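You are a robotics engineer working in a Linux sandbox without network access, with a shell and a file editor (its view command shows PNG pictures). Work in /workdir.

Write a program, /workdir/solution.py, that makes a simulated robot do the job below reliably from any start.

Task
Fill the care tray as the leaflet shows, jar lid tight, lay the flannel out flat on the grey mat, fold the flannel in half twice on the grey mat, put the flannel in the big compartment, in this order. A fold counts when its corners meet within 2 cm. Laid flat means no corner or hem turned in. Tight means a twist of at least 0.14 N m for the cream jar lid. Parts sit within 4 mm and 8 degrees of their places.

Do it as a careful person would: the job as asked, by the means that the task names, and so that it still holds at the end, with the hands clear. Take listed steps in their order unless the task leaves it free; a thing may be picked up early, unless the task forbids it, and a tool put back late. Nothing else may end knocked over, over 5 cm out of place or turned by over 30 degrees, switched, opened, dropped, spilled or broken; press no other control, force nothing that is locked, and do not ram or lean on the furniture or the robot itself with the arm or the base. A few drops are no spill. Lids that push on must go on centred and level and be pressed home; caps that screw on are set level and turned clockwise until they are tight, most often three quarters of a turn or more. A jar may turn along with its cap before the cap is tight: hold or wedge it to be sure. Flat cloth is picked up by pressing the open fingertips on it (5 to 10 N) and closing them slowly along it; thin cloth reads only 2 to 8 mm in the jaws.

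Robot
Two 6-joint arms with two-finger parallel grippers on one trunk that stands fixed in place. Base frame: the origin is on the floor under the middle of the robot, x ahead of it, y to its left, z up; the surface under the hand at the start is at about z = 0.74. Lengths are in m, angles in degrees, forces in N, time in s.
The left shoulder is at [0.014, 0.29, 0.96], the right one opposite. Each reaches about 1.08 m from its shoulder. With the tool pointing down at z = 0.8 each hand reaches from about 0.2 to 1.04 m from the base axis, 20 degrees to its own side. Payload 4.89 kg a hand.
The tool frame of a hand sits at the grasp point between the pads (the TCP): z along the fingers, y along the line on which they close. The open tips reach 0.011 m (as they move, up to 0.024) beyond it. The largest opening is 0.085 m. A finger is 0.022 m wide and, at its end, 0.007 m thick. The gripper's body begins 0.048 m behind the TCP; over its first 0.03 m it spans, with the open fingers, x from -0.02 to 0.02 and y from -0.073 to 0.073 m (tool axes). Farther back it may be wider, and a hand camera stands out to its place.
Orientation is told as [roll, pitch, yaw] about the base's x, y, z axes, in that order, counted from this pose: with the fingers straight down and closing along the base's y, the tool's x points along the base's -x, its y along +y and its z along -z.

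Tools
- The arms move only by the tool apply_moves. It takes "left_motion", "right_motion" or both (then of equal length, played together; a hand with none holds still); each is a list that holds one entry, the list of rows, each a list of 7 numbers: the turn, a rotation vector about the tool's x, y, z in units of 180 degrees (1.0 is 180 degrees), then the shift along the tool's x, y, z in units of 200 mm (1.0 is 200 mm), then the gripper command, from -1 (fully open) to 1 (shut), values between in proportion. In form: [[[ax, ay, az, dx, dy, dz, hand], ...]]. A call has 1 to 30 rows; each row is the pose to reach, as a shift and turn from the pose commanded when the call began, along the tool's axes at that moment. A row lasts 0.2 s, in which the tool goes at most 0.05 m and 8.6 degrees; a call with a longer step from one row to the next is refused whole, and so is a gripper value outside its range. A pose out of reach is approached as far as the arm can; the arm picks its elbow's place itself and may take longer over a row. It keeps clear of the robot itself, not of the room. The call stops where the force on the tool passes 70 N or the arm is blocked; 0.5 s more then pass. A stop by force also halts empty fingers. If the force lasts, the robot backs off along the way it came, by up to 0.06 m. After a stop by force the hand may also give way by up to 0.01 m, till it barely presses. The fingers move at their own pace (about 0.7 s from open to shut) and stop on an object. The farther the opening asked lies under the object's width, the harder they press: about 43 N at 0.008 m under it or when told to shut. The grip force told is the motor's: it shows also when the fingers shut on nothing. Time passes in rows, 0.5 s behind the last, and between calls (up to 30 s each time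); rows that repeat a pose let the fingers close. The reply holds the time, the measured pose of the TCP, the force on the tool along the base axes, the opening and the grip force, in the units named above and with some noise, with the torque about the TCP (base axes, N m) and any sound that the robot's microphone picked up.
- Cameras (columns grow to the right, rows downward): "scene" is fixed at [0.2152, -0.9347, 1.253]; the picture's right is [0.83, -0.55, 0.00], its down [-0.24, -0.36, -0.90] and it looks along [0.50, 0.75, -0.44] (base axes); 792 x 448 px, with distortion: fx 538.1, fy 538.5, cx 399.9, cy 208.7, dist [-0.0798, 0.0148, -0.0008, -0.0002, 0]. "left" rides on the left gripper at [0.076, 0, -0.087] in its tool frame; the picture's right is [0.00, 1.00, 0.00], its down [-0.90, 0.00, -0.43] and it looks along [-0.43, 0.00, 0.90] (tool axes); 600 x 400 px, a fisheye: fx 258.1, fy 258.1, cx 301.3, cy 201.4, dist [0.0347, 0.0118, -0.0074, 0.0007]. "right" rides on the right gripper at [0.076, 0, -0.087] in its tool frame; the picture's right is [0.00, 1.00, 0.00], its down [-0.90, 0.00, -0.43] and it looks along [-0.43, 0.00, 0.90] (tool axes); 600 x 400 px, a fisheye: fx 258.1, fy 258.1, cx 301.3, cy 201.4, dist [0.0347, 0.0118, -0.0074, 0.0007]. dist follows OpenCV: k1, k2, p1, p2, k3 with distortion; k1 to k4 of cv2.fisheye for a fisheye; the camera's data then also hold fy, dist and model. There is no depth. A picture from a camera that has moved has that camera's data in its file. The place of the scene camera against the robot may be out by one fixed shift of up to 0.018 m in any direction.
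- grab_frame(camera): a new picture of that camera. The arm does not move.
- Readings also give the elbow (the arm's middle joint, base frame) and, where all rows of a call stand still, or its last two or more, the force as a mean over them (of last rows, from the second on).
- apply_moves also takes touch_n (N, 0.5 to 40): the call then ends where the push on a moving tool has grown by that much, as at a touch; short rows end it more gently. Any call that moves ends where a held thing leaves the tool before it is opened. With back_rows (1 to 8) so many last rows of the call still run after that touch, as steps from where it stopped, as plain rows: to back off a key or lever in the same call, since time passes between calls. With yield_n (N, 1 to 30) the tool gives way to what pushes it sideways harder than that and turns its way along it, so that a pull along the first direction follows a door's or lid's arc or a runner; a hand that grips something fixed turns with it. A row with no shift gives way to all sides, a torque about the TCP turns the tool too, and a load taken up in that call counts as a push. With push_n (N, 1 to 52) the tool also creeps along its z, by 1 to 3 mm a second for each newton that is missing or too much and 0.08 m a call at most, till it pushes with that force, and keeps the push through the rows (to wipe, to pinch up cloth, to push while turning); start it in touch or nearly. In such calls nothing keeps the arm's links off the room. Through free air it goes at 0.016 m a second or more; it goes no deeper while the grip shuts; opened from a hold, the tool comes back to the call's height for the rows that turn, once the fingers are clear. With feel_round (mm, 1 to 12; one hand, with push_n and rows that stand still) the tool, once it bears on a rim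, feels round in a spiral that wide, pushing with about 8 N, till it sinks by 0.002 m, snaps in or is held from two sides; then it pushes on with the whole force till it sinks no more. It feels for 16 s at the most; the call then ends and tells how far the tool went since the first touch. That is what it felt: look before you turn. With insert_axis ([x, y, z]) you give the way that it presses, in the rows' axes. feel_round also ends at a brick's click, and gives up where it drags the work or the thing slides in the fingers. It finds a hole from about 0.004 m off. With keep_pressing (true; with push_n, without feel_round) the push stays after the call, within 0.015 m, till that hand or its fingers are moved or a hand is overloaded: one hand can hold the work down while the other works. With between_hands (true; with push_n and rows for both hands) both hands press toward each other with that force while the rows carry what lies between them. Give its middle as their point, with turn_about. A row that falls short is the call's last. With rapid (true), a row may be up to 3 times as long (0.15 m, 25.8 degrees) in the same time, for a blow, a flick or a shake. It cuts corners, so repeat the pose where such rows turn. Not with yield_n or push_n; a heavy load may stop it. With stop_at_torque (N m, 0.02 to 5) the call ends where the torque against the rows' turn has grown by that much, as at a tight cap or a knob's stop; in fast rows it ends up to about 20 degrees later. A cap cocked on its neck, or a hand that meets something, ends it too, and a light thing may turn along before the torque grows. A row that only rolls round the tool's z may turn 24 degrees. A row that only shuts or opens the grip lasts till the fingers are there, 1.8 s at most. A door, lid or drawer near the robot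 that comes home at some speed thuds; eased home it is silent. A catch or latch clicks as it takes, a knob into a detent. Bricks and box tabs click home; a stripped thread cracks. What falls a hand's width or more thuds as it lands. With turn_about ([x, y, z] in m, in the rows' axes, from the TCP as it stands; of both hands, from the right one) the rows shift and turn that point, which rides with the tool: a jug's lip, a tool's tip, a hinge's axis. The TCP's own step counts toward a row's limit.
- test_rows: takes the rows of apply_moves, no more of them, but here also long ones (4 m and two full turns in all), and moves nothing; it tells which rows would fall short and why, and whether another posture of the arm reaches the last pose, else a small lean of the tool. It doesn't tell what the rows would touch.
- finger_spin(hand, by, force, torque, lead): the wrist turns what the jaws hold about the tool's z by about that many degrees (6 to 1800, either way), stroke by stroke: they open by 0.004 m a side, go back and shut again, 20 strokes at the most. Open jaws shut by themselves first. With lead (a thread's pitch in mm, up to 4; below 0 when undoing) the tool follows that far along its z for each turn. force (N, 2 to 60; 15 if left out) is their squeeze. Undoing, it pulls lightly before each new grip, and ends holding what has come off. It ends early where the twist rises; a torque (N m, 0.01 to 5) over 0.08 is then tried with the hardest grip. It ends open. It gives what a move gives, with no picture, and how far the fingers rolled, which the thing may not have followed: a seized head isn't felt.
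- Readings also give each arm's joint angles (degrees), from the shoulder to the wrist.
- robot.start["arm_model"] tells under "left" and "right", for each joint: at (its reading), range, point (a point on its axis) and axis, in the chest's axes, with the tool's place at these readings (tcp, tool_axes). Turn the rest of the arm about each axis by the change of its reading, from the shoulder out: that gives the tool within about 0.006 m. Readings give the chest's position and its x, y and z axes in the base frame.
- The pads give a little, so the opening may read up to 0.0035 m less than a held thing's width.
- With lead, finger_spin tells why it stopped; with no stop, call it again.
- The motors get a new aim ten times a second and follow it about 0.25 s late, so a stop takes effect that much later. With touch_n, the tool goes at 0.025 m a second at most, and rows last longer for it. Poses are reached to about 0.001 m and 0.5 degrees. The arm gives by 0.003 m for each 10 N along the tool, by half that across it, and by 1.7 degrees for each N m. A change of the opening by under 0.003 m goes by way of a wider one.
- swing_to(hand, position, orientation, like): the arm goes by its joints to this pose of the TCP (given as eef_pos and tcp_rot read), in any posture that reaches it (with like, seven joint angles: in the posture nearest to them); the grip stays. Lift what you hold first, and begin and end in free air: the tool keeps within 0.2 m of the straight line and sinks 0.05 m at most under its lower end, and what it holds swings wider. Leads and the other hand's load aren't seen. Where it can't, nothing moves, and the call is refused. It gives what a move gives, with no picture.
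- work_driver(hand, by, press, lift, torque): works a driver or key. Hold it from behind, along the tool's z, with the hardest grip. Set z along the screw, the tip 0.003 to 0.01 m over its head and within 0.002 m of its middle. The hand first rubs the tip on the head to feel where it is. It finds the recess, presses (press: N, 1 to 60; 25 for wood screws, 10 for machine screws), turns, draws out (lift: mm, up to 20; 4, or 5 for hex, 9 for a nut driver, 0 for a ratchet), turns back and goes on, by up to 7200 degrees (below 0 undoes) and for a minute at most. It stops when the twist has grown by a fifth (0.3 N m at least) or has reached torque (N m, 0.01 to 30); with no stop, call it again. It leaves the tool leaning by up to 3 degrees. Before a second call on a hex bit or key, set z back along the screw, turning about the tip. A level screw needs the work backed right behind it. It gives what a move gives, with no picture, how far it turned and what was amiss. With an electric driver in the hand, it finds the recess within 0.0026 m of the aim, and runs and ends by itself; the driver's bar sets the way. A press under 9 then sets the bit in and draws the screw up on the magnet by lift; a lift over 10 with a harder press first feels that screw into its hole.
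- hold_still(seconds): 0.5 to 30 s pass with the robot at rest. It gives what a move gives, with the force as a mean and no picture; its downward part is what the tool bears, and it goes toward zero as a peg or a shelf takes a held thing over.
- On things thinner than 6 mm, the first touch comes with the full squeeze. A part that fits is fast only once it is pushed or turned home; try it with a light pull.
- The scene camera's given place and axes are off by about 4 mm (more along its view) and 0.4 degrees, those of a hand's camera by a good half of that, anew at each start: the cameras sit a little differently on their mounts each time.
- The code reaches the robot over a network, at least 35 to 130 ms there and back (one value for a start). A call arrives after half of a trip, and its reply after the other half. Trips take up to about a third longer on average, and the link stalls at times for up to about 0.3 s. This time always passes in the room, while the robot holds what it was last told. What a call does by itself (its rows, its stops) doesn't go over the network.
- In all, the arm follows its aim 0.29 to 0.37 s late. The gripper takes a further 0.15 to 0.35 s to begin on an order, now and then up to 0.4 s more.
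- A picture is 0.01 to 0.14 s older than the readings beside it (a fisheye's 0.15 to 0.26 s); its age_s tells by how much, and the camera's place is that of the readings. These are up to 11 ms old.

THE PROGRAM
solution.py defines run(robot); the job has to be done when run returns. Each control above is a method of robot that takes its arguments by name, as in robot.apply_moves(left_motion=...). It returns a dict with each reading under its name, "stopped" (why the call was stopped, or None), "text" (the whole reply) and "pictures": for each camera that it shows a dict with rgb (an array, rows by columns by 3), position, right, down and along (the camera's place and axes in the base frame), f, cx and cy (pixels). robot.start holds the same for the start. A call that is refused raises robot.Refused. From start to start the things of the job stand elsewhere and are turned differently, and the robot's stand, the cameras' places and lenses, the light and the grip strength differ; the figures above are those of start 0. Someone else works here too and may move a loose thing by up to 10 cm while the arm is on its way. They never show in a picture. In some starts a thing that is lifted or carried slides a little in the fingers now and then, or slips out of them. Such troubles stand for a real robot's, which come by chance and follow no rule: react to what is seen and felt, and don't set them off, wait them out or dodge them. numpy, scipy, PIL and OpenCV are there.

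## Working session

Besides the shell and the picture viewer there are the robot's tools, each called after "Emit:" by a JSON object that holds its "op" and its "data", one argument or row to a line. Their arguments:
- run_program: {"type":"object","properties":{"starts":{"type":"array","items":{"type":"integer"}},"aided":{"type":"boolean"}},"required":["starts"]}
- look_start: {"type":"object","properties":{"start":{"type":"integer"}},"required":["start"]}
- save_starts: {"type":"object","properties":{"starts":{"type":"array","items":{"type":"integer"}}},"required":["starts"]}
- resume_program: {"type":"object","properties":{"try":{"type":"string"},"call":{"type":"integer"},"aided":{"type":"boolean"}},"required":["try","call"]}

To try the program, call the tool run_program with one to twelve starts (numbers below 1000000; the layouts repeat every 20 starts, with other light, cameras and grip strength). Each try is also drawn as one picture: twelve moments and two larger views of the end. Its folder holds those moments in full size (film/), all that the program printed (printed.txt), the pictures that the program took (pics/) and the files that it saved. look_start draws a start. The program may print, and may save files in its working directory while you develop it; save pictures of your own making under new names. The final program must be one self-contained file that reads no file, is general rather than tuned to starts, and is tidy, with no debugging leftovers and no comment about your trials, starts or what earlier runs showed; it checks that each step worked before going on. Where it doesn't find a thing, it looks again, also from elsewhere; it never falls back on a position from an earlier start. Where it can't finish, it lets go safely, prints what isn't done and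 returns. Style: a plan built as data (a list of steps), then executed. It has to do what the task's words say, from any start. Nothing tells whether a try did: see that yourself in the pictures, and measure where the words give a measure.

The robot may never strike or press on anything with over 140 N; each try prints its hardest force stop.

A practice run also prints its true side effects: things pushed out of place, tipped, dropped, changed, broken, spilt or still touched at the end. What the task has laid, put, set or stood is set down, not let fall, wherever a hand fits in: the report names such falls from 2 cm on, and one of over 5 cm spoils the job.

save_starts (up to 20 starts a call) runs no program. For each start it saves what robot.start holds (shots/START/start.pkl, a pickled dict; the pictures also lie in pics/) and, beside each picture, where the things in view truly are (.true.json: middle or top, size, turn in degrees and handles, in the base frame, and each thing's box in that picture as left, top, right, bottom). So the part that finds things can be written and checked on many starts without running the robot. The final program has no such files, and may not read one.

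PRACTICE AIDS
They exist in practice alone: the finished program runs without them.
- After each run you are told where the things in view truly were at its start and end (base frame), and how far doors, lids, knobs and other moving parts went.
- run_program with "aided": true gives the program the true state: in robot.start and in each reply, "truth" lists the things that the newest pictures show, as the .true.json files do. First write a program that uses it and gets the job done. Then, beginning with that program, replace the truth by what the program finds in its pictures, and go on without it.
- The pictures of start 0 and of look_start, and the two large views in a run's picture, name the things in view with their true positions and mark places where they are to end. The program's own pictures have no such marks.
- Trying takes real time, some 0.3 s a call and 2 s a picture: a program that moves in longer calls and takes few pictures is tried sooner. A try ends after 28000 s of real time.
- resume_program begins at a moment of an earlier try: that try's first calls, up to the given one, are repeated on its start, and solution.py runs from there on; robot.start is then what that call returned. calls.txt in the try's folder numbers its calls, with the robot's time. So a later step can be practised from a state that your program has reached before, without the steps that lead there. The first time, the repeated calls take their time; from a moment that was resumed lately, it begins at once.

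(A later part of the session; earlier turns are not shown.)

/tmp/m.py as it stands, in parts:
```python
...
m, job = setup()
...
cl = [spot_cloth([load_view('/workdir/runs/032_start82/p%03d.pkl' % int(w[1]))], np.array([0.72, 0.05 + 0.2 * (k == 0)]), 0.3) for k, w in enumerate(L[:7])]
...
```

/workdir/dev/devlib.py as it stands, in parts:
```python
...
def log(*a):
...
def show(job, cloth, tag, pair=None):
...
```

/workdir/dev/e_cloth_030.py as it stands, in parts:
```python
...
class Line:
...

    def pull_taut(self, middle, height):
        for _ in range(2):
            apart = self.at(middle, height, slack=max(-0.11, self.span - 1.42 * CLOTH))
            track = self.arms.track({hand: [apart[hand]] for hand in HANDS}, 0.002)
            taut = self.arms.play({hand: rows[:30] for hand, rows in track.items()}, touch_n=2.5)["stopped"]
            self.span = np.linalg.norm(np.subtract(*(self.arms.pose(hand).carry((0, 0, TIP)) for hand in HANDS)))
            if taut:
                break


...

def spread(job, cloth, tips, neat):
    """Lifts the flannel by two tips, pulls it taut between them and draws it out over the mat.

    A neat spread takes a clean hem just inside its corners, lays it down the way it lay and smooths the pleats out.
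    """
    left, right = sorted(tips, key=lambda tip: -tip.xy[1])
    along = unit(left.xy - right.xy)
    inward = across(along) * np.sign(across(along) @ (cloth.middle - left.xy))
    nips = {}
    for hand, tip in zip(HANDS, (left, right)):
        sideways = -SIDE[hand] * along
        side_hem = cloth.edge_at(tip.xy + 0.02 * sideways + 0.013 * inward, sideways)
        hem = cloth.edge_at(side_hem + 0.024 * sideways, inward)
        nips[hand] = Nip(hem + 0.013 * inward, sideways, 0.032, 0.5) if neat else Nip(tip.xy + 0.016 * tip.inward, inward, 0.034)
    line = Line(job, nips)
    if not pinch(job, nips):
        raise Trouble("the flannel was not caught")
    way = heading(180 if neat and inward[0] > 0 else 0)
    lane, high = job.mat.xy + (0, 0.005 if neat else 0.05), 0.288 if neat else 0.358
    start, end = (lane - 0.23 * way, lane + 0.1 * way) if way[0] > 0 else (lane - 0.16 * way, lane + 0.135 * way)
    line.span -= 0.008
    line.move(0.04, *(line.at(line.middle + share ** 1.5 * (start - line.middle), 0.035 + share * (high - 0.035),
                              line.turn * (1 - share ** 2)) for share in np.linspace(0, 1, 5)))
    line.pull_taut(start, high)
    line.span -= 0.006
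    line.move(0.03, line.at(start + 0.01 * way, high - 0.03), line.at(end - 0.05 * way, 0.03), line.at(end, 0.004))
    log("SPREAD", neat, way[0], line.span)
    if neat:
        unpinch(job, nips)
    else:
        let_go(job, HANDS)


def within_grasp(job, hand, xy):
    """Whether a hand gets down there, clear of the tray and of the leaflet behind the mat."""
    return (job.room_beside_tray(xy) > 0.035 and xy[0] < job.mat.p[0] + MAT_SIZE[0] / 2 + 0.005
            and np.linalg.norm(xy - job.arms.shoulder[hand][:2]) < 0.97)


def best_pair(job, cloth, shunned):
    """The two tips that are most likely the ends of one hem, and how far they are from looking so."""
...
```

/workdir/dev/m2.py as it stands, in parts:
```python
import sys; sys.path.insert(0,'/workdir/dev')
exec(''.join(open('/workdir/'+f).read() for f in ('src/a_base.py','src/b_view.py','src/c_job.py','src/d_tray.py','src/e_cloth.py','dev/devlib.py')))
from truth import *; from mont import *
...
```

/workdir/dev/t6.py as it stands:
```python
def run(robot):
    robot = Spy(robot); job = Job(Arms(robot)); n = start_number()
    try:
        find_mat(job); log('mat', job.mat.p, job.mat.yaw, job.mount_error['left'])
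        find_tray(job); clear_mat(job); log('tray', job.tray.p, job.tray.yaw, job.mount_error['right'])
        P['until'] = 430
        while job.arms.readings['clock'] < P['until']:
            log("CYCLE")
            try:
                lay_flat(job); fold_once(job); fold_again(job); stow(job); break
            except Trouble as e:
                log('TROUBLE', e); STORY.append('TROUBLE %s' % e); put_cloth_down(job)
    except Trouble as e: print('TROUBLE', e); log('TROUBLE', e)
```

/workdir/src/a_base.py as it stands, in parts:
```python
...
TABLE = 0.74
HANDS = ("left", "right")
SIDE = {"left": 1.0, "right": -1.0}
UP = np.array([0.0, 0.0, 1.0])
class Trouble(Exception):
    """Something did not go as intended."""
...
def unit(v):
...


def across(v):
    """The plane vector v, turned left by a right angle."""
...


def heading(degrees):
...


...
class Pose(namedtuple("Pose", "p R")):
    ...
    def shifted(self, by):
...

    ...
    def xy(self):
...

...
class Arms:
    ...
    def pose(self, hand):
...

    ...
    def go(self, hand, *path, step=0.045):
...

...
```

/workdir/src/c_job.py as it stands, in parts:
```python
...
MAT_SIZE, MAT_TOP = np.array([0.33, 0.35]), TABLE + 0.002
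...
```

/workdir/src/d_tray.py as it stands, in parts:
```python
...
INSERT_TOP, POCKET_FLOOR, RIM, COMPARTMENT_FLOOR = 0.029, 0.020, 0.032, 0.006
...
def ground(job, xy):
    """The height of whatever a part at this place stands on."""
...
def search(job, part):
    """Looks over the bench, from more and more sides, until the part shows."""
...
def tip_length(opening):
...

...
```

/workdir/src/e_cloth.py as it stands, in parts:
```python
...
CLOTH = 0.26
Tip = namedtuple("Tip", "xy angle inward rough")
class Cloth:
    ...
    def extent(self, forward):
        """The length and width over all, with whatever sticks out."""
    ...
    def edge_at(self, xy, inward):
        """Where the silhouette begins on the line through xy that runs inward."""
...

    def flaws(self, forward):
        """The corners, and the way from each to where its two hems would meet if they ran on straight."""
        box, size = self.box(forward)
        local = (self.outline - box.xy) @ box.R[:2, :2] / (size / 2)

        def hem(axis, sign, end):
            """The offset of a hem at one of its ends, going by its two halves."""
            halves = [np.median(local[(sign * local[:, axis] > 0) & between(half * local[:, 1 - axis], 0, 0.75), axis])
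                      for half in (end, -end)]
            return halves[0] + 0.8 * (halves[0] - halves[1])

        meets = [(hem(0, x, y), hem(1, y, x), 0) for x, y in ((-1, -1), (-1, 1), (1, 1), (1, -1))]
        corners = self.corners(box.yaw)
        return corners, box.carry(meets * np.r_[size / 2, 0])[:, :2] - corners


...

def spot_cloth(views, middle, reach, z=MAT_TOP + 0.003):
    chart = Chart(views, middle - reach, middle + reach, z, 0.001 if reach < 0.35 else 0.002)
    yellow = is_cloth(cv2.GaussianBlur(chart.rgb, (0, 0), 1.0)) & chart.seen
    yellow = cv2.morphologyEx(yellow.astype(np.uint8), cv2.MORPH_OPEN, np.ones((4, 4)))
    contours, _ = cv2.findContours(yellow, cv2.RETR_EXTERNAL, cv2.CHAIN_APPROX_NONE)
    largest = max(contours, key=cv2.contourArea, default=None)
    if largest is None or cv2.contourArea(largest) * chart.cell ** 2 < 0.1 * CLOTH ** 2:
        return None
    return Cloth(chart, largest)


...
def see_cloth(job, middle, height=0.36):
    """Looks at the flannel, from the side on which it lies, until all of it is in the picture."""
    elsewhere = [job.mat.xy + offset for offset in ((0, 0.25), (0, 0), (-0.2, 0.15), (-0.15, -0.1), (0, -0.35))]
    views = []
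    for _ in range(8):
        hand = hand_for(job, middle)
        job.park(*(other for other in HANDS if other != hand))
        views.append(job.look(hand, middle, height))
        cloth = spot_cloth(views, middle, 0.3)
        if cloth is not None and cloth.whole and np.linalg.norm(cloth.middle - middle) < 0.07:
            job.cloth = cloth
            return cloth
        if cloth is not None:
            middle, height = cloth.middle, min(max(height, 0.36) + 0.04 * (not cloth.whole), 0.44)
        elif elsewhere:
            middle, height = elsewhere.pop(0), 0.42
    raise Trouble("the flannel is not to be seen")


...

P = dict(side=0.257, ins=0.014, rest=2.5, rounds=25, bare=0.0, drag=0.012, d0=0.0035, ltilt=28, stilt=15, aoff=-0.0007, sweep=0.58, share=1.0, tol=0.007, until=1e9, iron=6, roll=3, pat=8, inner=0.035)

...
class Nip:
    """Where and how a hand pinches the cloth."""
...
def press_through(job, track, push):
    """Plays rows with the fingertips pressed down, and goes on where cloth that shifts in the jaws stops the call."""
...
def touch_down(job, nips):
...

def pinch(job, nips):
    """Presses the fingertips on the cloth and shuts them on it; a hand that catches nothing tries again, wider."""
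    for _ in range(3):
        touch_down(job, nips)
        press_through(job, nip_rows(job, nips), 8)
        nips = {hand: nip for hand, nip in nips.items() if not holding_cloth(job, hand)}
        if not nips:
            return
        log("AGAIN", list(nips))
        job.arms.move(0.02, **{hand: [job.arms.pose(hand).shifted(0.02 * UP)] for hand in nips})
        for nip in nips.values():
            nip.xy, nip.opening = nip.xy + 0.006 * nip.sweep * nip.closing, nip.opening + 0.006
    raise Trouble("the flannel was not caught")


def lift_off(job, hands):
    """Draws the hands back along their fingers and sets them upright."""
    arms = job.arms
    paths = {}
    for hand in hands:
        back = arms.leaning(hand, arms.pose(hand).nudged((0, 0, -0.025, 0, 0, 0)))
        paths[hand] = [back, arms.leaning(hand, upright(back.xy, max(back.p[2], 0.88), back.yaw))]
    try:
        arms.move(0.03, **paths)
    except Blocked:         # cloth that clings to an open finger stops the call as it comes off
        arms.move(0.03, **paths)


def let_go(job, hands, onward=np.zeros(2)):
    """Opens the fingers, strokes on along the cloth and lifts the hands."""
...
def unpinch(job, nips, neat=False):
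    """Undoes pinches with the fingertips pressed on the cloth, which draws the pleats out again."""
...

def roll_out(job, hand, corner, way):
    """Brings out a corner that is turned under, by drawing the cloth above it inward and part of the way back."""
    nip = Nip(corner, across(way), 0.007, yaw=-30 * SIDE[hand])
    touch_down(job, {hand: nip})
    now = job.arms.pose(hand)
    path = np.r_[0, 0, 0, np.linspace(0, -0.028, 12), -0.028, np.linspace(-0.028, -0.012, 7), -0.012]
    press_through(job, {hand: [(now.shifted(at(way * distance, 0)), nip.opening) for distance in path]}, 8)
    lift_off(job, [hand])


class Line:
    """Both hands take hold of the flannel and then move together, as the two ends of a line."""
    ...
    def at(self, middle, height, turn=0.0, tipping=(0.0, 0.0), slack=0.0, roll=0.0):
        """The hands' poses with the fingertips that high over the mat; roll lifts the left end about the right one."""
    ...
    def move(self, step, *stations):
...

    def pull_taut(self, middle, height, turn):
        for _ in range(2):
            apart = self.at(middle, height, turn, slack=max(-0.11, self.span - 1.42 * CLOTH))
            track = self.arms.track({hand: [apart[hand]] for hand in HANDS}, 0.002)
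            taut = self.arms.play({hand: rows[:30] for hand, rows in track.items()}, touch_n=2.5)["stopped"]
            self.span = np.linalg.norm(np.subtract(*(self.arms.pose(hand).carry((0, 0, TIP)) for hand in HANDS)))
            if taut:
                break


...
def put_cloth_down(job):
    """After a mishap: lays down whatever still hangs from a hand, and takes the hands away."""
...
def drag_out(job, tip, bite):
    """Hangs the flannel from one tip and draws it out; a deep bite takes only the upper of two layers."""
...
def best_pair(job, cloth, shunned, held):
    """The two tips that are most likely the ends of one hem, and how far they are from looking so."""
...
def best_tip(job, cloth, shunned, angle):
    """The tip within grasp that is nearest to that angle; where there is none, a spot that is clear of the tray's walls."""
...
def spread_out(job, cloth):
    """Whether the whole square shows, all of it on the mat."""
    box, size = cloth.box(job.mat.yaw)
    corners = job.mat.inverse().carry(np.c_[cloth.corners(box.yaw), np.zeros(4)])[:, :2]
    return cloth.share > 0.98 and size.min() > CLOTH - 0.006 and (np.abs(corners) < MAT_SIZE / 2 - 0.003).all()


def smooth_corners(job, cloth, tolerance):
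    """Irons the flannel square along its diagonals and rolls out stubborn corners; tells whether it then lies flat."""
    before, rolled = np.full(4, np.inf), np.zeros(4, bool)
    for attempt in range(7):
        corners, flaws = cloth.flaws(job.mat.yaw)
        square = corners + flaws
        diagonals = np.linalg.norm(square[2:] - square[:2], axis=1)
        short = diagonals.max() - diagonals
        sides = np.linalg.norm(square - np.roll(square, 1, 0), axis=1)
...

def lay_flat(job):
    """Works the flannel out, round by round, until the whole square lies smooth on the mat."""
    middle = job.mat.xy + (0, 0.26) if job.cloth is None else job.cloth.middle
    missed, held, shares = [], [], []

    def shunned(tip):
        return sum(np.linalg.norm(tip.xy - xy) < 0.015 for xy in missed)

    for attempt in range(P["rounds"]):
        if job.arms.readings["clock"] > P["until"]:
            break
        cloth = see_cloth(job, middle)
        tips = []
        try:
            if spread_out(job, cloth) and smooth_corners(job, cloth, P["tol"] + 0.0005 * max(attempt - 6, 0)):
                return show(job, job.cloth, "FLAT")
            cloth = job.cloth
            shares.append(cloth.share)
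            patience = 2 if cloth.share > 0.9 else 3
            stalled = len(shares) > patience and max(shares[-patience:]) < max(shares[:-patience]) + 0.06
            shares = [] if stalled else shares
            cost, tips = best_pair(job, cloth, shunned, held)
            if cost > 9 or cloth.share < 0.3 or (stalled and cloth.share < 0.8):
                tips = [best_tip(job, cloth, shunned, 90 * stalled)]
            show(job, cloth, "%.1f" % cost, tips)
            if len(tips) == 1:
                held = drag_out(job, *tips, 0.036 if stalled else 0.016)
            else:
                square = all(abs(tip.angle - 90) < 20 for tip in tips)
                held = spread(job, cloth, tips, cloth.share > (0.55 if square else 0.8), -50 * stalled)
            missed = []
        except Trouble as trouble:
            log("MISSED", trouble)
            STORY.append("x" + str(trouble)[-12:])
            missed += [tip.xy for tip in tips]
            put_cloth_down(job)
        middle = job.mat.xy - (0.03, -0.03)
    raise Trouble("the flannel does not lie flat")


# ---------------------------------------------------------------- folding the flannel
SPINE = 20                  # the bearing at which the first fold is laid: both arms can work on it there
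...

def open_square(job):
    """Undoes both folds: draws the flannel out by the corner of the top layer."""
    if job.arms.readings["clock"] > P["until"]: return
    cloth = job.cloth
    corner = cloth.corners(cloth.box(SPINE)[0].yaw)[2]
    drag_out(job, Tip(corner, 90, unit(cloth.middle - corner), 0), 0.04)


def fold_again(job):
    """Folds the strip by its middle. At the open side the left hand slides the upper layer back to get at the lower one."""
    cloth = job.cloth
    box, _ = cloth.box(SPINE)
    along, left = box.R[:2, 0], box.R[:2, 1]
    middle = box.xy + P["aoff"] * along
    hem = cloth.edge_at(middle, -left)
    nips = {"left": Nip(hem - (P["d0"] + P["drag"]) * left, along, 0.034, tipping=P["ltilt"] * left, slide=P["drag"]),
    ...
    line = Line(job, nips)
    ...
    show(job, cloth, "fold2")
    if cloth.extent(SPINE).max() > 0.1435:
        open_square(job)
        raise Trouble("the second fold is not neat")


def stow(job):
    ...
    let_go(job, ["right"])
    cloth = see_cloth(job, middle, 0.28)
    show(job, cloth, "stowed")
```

View /workdir/view/a.png

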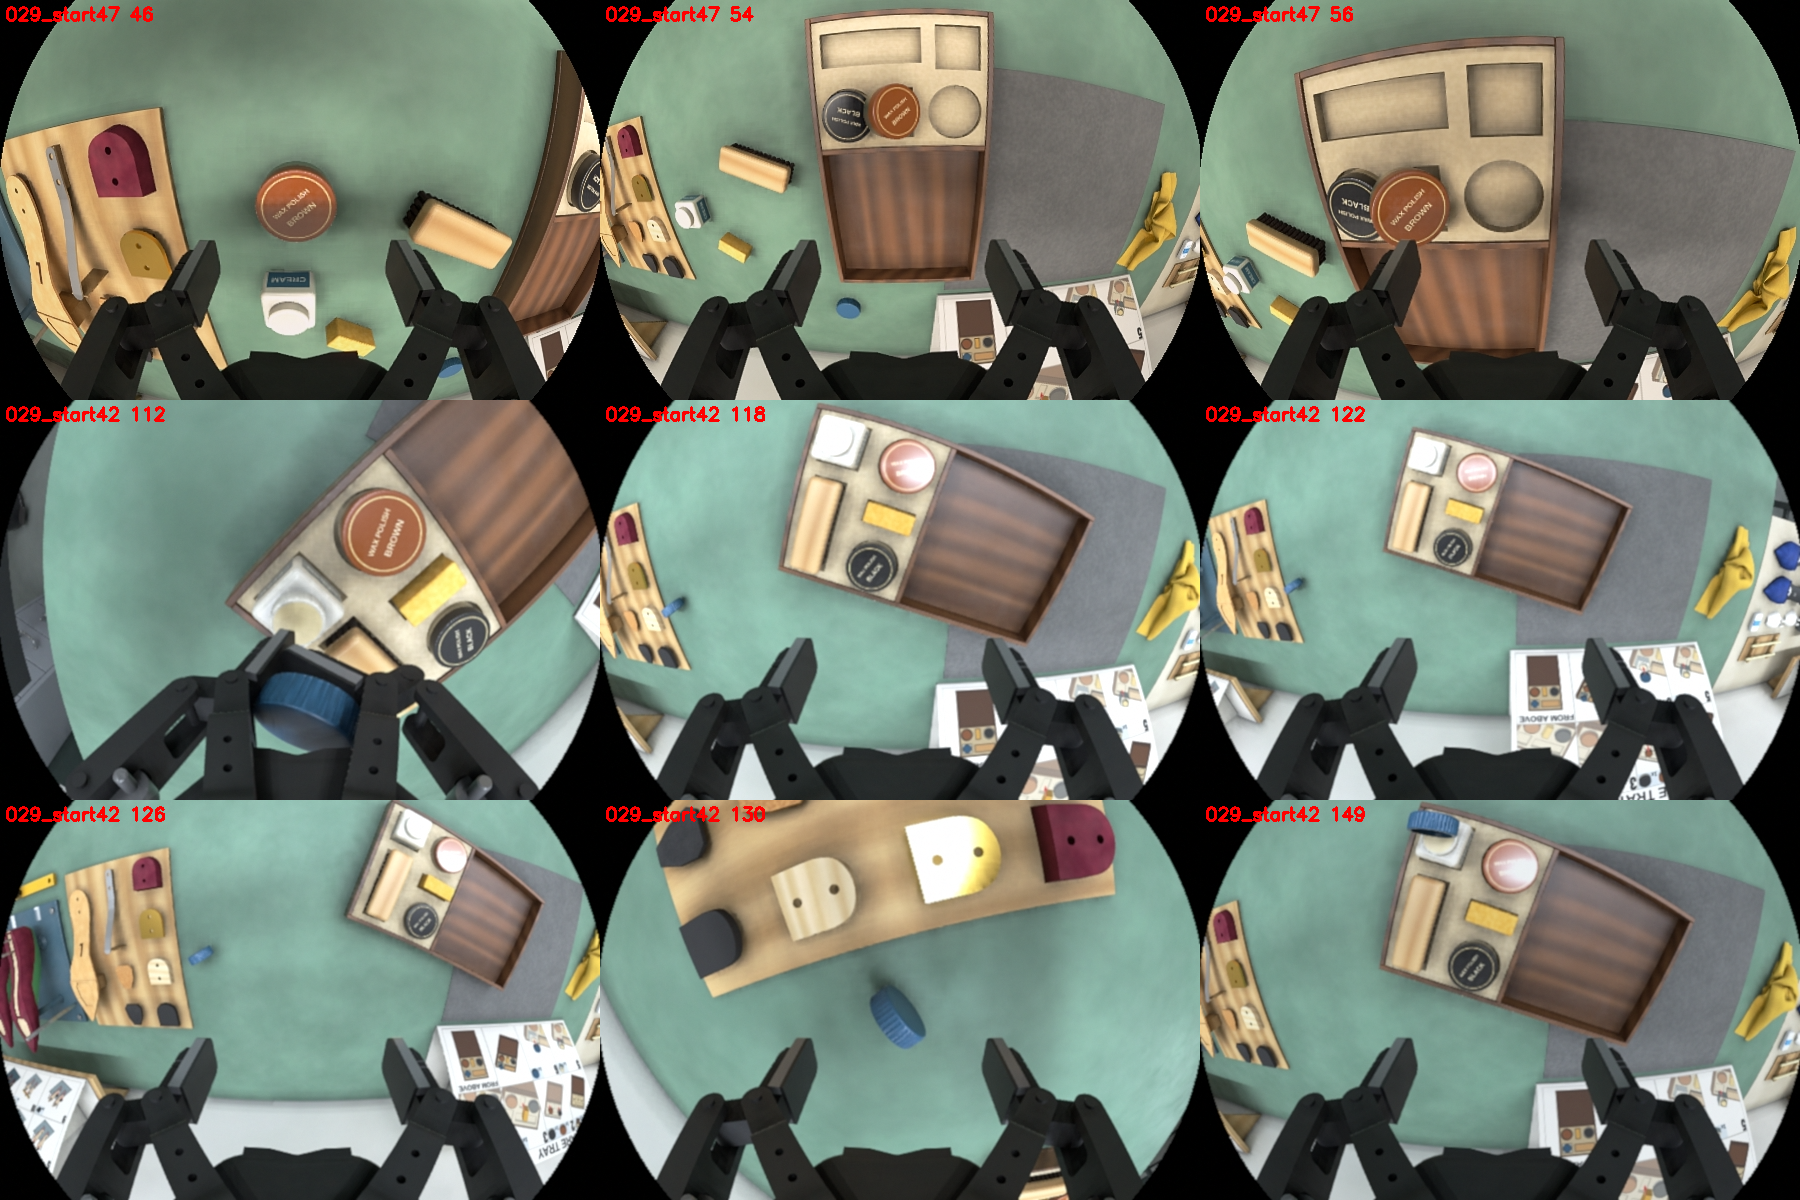

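```bash
cd /workdir && cp src/e_cloth.py dev/e_cloth_053.py && python3 - <<'EOF'
import re
s=open('src/e_cloth.py').read()
def rep(a,b,n=1):
    global s
    assert s.count(a)==n,(a,s.count(a)); s=s.replace(a,b)
def block(name,new):
    global s
    m=re.search(r'^def %s\(.*?(?=^(?:def |class |# ---|@))'%name,s,re.S|re.M); assert m,name
    s=s[:m.start()]+(new.strip('\n')+'\n\n\n' if new else '')+s[m.end():]

rep('''    def flaws(self, forward):''','''    def corner_tips(self, forward):
        return [Tip(corner, 90, unit(self.middle - corner), 0) for corner in self.corners(self.box(forward)[0].yaw)]

    def blunt(self, forward):
        """Which corners lack their very tips."""
        areas = [((tip.xy - self.points) @ tip.inward > -0.008).sum() * self.chart.cell ** 2 for tip in self.corner_tips(forward)]
        return np.array(areas) > 2.5 * 0.008 ** 2

    def flaws(self, forward):''')
rep('def spot_cloth(views, middle, reach, z=MAT_TOP + 0.003):','def spot_cloth(views, middle, reach, z=MAT_TOP + 0.003):')
rep('cloth = spot_cloth(views, middle, 0.3)','cloth = spot_cloth(views, middle, 0.3, min(ground(job, middle), TABLE + COMPARTMENT_FLOOR) + 0.003)')
rep('''        job.arms.move(0.02, **{hand: [job.arms.pose(hand).shifted(0.02 * UP)] for hand in nips})
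''','''        come_away(job, {hand: [job.arms.pose(hand).shifted(0.02 * UP)] for hand in nips})
''')
rep('''def pinch(job, nips):''','''def come_away(job, paths):
    """Moves empty hands off the cloth; cloth that clings to a finger stops the call as it comes off."""
    try:
        job.arms.move(0.03, **paths)
    except Blocked:
        job.arms.move(0.03, **paths)


def pinch(job, nips):''')
rep('''    try:
        arms.move(0.03, **paths)
    except Blocked:         # cloth that clings to an open finger stops the call as it comes off
        arms.move(0.03, **paths)
''','''    come_away(job, paths)
''')
block('roll_out','')
block('iron','''
def stroke(job, nips, drags, length):
    """Presses the fingertips on the cloth and drags it; then one finger holds it while the other strokes on."""
    touch_down(job, nips)
    track = {}
    for hand, nip in nips.items():
        poses = [job.arms.pose(hand).shifted(at(share * drags[hand], 0)) for share in (0, 0, 0, 0, 0.25, 0.5, 0.75, 1, 1)]
        track[hand] = [(pose, nip.opening) for pose in poses]
        for more in [*np.linspace(0, length, 1 + round(length / 0.004)), length]:
            shift = at(nip.closing * more / 2, tip_length(nip.opening + more) - tip_length(nip.opening))
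            track[hand].append((poses[-1].shifted(shift), nip.opening + more))
    press_through(job, track, 6)
    lift_off(job, nips)


def iron(job, strokes, stretch):
    """Draws two places of the cloth apart and strokes over each."""
    nips = {hand: Nip(place - 0.034 * way, way, 0.012, yaw=-30 * SIDE[hand]) for hand, (place, way) in strokes.items()}
    apart = unit(nips["left"].xy - nips["right"].xy)
    stroke(job, nips, {hand: SIDE[hand] * apart * stretch / 2 for hand in HANDS}, 0.056)
''')
block('spread','''
def spread(job, cloth, tips, neat):
    """Lifts the flannel by two tips, pulls it taut between them and draws it out over the mat.

    A neat spread takes a clean hem just inside its corners, lays it down the way it lay and smooths the pleats out.
    Gives the two places at which it let go.
    """
    left, right = sorted(tips, key=lambda tip: -tip.xy[1])
    along = unit(left.xy - right.xy)
    inward = across(along) * np.sign(across(along) @ (cloth.middle - left.xy))
    nips = {}
    for hand, tip in zip(HANDS, (left, right)):
        sideways = -SIDE[hand] * along
        side_hem = cloth.edge_at(tip.xy + 0.02 * sideways + 0.013 * inward, sideways)
        hem = cloth.edge_at(side_hem + 0.024 * sideways, inward)
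        nips[hand] = (Nip(hem + 0.013 * inward, sideways, 0.032, 0.5) if neat
                      else Nip(tip.xy + 0.018 * tip.inward, across(tip.inward), 0.034))
    line = Line(job, nips)
    way = heading(180 if neat and inward[0] > 0 else 0)
    lane = job.mat.xy + (0, 0.005 if neat else 0.04)
    if way[0] < 0:
        back, ahead = 0.16, 0.135
    else:
        back, ahead = min(0.26 if neat else 0.33, lane[0] - 0.35), 0.1 if neat else 0.115
    start, end, length = lane - back * way, lane + ahead * way, back + ahead
    ramp = [(0.0, 0.258), (length - 0.255, 0.228)] if neat else [(0.0, 0.28), (length - 0.17, 0.155)]
    high = ramp[0][1] + (0.03 if neat else 0.05)
    line.span -= 0.008
    line.move(0.04, *(line.at(line.middle + share ** 1.5 * (start - line.middle), 0.035 + share * (high - 0.035),
                              (1 - share ** 2) * line.turn) for share in np.linspace(0, 1, 5)))
    line.pull_taut(start, high)
    line.span -= 0.006
    line.move(0.03, *(line.at(start + distance * way, height) for distance, height in ramp),
              line.at(end - 0.05 * way, 0.03), line.at(end, 0.004))
    log("SPREAD", neat, way[0], line.span, 0)
    places = [job.arms.pose(hand).xy for hand in HANDS]
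    if neat:
        unpinch(job, nips, neat)
    else:
        let_go(job, HANDS)
    return places
''')
rep('def pull_taut(self, middle, height, turn):','def pull_taut(self, middle, height):')
rep('apart = self.at(middle, height, turn, slack=','apart = self.at(middle, height, slack=')
rep('return cloth.share > 0.98 and size.min() > CLOTH - 0.006 and','return cloth.share > 0.96 and size.min() > CLOTH - 0.014 and')
block('smooth_corners','''
def smooth_corners(job, cloth, lenient):
    """Irons the flannel square along its diagonals; tells whether it then lies flat."""
    before = np.inf
    for attempt in range(6):
        corners, flaws = cloth.flaws(job.mat.yaw)
        square = corners + flaws
        diagonals = np.linalg.norm(square[2:] - square[:2], axis=1)
        short = diagonals.max() - diagonals
        sides = np.linalg.norm(square - np.roll(square, 1, 0), axis=1)
        outward = np.array([unit(corner - cloth.middle) for corner in corners])
        flaws -= outward * np.minimum((flaws * outward).sum(1, keepdims=True), 0)
        sizes = np.linalg.norm(flaws, axis=1)
        blunt = cloth.blunt(job.mat.yaw)
        log("flat?", cloth.share, cloth.box(job.mat.yaw)[1], sizes, blunt, "short", short, "sides", sides)
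        if sizes.max() > 0.03 or not spread_out(job, cloth):
            break
        poor = sizes > 0.013 if lenient else (sizes > 0.007) | blunt
        whole = cloth.share > 1.0 and sides.min() > CLOTH - 0.003
        if attempt and whole and not poor.any() and short.max() < 0.004 + 0.001 * attempt:
            return True
        amiss = sizes[poor].sum() + 0.01 * (blunt & poor).sum() + 2 * max(CLOTH - 0.003 - sides.min(), 0) + 0.004 * (not whole)
        if amiss > max(before - 0.004, 0):
            break
        ways = [unit(flaw + 0.006 * out) for flaw, out in zip(flaws, outward)]
        show(job, cloth, "iron" + ",".join("%d%s" % (1e3 * size, "b" * int(r)) for size, r in zip(sizes, blunt)) + "k%d" % (1e3 * (short[0] - short[1])))
        for k in np.argsort(short):
            ends = dict(zip(HANDS, (1, 3) if k else (2, 0)))
            if not attempt or not whole or poor[k::2].any() or short[k] > 0.004:
                iron(job, {hand: (corners[end] - 0.02 * outward[end], ways[end]) for hand, end in ends.items()},
                     min(0.004 + short[k], 0.017))
        before = amiss or np.inf
        cloth = see_cloth(job, cloth.middle)
    return False
''')
block('lay_flat','''
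def lay_flat(job):
    """Works the flannel out, round by round, until the whole square lies smooth on the mat."""
    middle = job.mat.xy + (0, 0.26) if job.cloth is None else job.cloth.middle
    missed, held, shares, neat_spreads = [], [], [], 0

    def shunned(tip):
        return sum(np.linalg.norm(tip.xy - xy) < 0.015 for xy in missed)

    for attempt in range(P["rounds"]):
        if job.arms.readings["clock"] > P["until"]:
            break
        cloth = see_cloth(job, middle)
        tips = []
        try:
            if (neat_spreads or not attempt) and spread_out(job, cloth) and smooth_corners(job, cloth, attempt > 12):
                return show(job, job.cloth, "FLAT")
            cloth = job.cloth
            shares = [*shares, cloth.share] if cloth.share < 0.8 else []
            stalled = len(shares) > 3 and max(shares[-3:]) < max(shares[:-3]) + 0.06
            cost, tips = best_pair(job, cloth, shunned, held)
            if cloth.share > 0.9 and neat_spreads > 1 - cloth.blunt(job.mat.yaw).any():
                tips, neat_spreads = cloth.corner_tips(job.mat.yaw)[:2], 0
                show(job, cloth, "flip", tips)
                held = spread(job, cloth, tips, False)
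            elif cost > 9 or cloth.share < 0.3 or stalled:
                tips, neat_spreads = [best_tip(job, cloth, shunned, 90 * stalled)], 0
                shares = [] if stalled else shares
                show(job, cloth, "%.1f" % cost, tips)
                held = drag_out(job, *tips, 0.036 if stalled else 0.016)
            else:
                neat = cloth.share > (0.55 if all(abs(tip.angle - 90) < 20 for tip in tips) else 0.8)
                neat_spreads = neat_spreads + 1 if neat else 0
                show(job, cloth, "%.1f" % cost, tips)
                held = spread(job, cloth, tips, neat)
            missed = []
        except Trouble as trouble:
            log("MISSED", trouble)
            STORY.append("x" + str(trouble)[-12:])
            missed += [tip.xy for tip in tips]
            put_cloth_down(job)
        middle = job.mat.xy - (0.03, -0.03)
    raise Trouble("the flannel does not lie flat")
''')
rep('''    cloth = job.cloth
    corners = cloth.corners(cloth.box(SPINE)[0].yaw)[1:3]
    spread(job, cloth, [Tip(corner, 90, unit(cloth.middle - corner), 0) for corner in corners], True)
''','''    spread(job, job.cloth, job.cloth.corner_tips(SPINE)[1:3], True)
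''')
block('open_square','''
def open_square(job, forward):
    """Undoes both folds: draws the flannel out by the corner of the top layer."""
    if job.arms.readings["clock"] > P["until"]: return
    drag_out(job, job.cloth.corner_tips(forward)[2], 0.04)
''')
rep('''    if cloth.extent(SPINE).max() > 0.1435:
        open_square(job)''','''    log("EXTENT", cloth.extent(SPINE))
    if cloth.extent(SPINE).max() > P["extent"]:
        open_square(job, SPINE)''')
rep('P = dict(','P = dict(extent=0.15, ')
rep('''    cloth = see_cloth(job, middle, 0.28)
    show(job, cloth, "stowed")''','''    cloth = see_cloth(job, middle, 0.28)
    show(job, cloth, "stowed")
    for k in P["ops"]:
        box, _ = cloth.box(yaw + 90)
        along, left = box.R[:2, 0], box.R[:2, 1]
        if k == "L":
            stroke(job, {"right": Nip(box.xy + 0.035 * along - 0.026 * left, left, 0.045)}, {"right": np.zeros(2)}, 0.04)
        else:
            stroke(job, {"right": Nip(box.xy + 0.013 * along + 0.047 * left, along, 0.012, yaw=yaw)}, {"right": 0.007 * along}, 0.04)
        cloth = see_cloth(job, middle, 0.28)
        log("OP", k, cloth.extent(yaw + 90))
        show(job, cloth, "stowed")''')
open('src/e_cloth.py','w').write(s)
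t=open('dev/t6.py').read().replace("P['until'] = 430","P['until'] = 430; P['ops'] = 'LA' if n % 2 else 'AL'")
open('dev/t6.py','w').write(t)
EOF
cat dev/mk dev/mock.py /tmp/m.py; dev/mk t6 && python3 /tmp/m.py 2>&1 | tail; grep -n "def draw_out" -B2 src/e_cloth.py | head -3
```

```text
#!/bin/sh
cd /workdir; cat src/*.py dev/devlib.py dev/$1.py > solution.py; python3 -c "import solution"
import sys, os, glob, pickle; sys.path.insert(0, '/workdir'); sys.path.insert(0, '/workdir/dev')
os.makedirs('/tmp/mock_start20', exist_ok=True); os.chdir('/tmp/mock_start20')
from solution import *
import solution, truth as T
class Mock:
    class Refused(Exception): pass
    def __init__(s):
        s.start = dict(T.start(0)); s.r = {k: v for k, v in s.start.items() if k not in ('pictures', 'truth')}; s.truth = {}; s.n = 0; s.pic = None
    def apply_moves(s, **kw):
        for h in HANDS:
            if h + '_motion' in kw:
                rows = np.array(kw[h + '_motion'][0]); assert 1 <= len(rows) <= 30, len(rows)
                o = Pose(np.array(s.r[h + '_eef_pos']), Rotation.from_euler('xyz', s.r[h + '_tcp_rot'], degrees=True).as_matrix() @ DOWN); prev = o
                for r in rows:
                    p = o @ Pose(r[3:6] * 0.2, turned(r[:3] * np.pi)); assert np.linalg.norm(p.p - prev.p) <= 0.05 and angle_between(p.R, prev.R) <= 8.6 and abs(r[6]) <= 1; prev = p
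                s.r[h + '_eef_pos'] = p.p; s.r[h + '_tcp_rot'] = Rotation.from_matrix(p.R @ DOWN).as_euler('xyz', degrees=True); s.r[h + '_width'] = max(0.002, (1 - r[6]) / 2 * OPEN)
                if VERB: print(h[0], len(rows), np.round(p.p, 3), np.round(s.r[h + '_tcp_rot']), round(s.r[h + '_width'], 3), {k: v for k, v in kw.items() if 'motion' not in k} or '')
        return dict(s.r, stopped=None, text='')
    def grab_frame(s, camera): return {'pictures': {camera: s.pic}}
VERB = False
def setup(run='026_start20'):
    m = Mock(); job = Job(Arms(m)); job.mat = Pose(np.array([0.628, 0.045, MAT_TOP]), np.eye(3)); job.tray = Pose(np.array([0.859, -0.38, TABLE]), yawed(-175))
    return m, job
def cloth_of(f):
    v = load_view(f); return spot_cloth([v], np.array([0.62, 0.05]), 0.3)
exec(open('/workdir/dev/mock.py').read())
m, job = setup()
L = [l.split() for l in open('/workdir/runs/032_start82/log.txt') if l.startswith('SHOW')]
cl = [spot_cloth([load_view('/workdir/runs/032_start82/p%03d.pkl' % int(w[1]))], np.array([0.72, 0.05 + 0.2 * (k == 0)]), 0.3) for k, w in enumerate(L[:7])]
job.mat = Pose(np.array([0.728, 0.045, MAT_TOP]), np.eye(3))
solution.see_cloth = lambda *a: job.cloth; solution.show = lambda *a: None; solution.find_tray_again = lambda *a: None
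VERB = False; m.pic = pickle.load(open("/workdir/runs/032_start82/p%03d.pkl" % int(L[3][1]), "rb"))["pic"]
drag_out(job, best_tip(job, cl[0], lambda t: 0, 0), 0.016); print('--')
c, tips = best_pair(job, cl[1], lambda t: 0, None); spread(job, cl[1], tips, False); print('--')
VERB = False
c, tips = best_pair(job, cl[2], lambda t: 0, None); spread(job, cl[2], tips, True); spread(job, cl[2], tips, True, -50)
job.cloth = cl[3]; print(smooth_corners(job, cl[3], 0.001))
job.cloth = cl[5]; stow(job); print('ok')
for f, k in ((fold_once, 3), (fold_again, 4)):
    job.cloth = cl[k]; solution.see_cloth = lambda *a: cl[k + (f is fold_again)]
    try: f(job); print('ok')
    except Trouble as e: print(e)
--
--
Traceback (most recent call last):
  File "/tmp/m.py", line 11, in <module>
    c, tips = best_pair(job, cl[2], lambda t: 0, None); spread(job, cl[2], tips, True); spread(job, cl[2], tips, True, -50)
                                                                                        ~~~~~~^^^^^^^^^^^^^^^^^^^^^^^^^^^^^
TypeError: spread() takes 4 positional arguments but 5 were given
317-
318-
319:def draw_out(job, hand):
```

```bash
cd /workdir && python3 - <<'EOF'
s=open('src/e_cloth.py').read()
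a="            if cloth.share > 0.9 and neat_spreads > 1 - cloth.blunt(job.mat.yaw).any():"
b="            tucked = spread_out(job, cloth) and cloth.blunt(job.mat.yaw).any()\n            if cloth.share > 0.9 and neat_spreads > (0 if tucked else 1):"
assert a in s; open('src/e_cloth.py','w').write(s.replace(a,b))
m=open('/tmp/m.py').read().replace("; spread(job, cl[2], tips, True, -50)","; spread(job, cl[3], cl[3].corner_tips(0)[:2], False); P['ops']='LA'; print(cl[3].blunt(0))").replace("cl[3], 0.001","cl[3], False")
m+="\nP['rounds']=4; job.cloth=cl[3]; solution.see_cloth = lambda *a: job.cloth\ntry: lay_flat(job)\nexcept Trouble as e: print(e)\nprint(STORY)\n"
open('/tmp/m.py','w').write(m)
EOF
dev/mk t6 && python3 /tmp/m.py 2>&1 | tail
```

```text
  File "/workdir/solution.py", line 1719, in log
    with open('log.txt', 'a') as f: print(*[np.round(x, 4).tolist() if isinstance(x, (np.ndarray, float)) else x for x in a], file=f)
                                            ~~~~~~~~^^^^^^
    return _wrapfunc(a, 'round', decimals=decimals, out=out)
    return _wrapit(obj, method, *args, **kwds)
    result = getattr(arr, method)(*args, **kwds)
numpy._core._exceptions._UFuncOutputCastingError: Cannot cast ufunc 'multiply' output from dtype('float64') to dtype('bool') with casting rule 'same_kind'
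```

```bash
cd /workdir && sed -i 's/np.round(x, 4).tolist() if isinstance(x, (np.ndarray, float))/np.round(x * 1.0, 4).tolist() if isinstance(x, (np.ndarray, float))/' dev/devlib.py && dev/mk t6 && python3 /tmp/m.py 2>&1 | tail
```

```text
--
--
[False  True False False]
False
ok
the first fold is not neat
the lower layer was not caught
the flannel does not lie flat
['under1.00']
```

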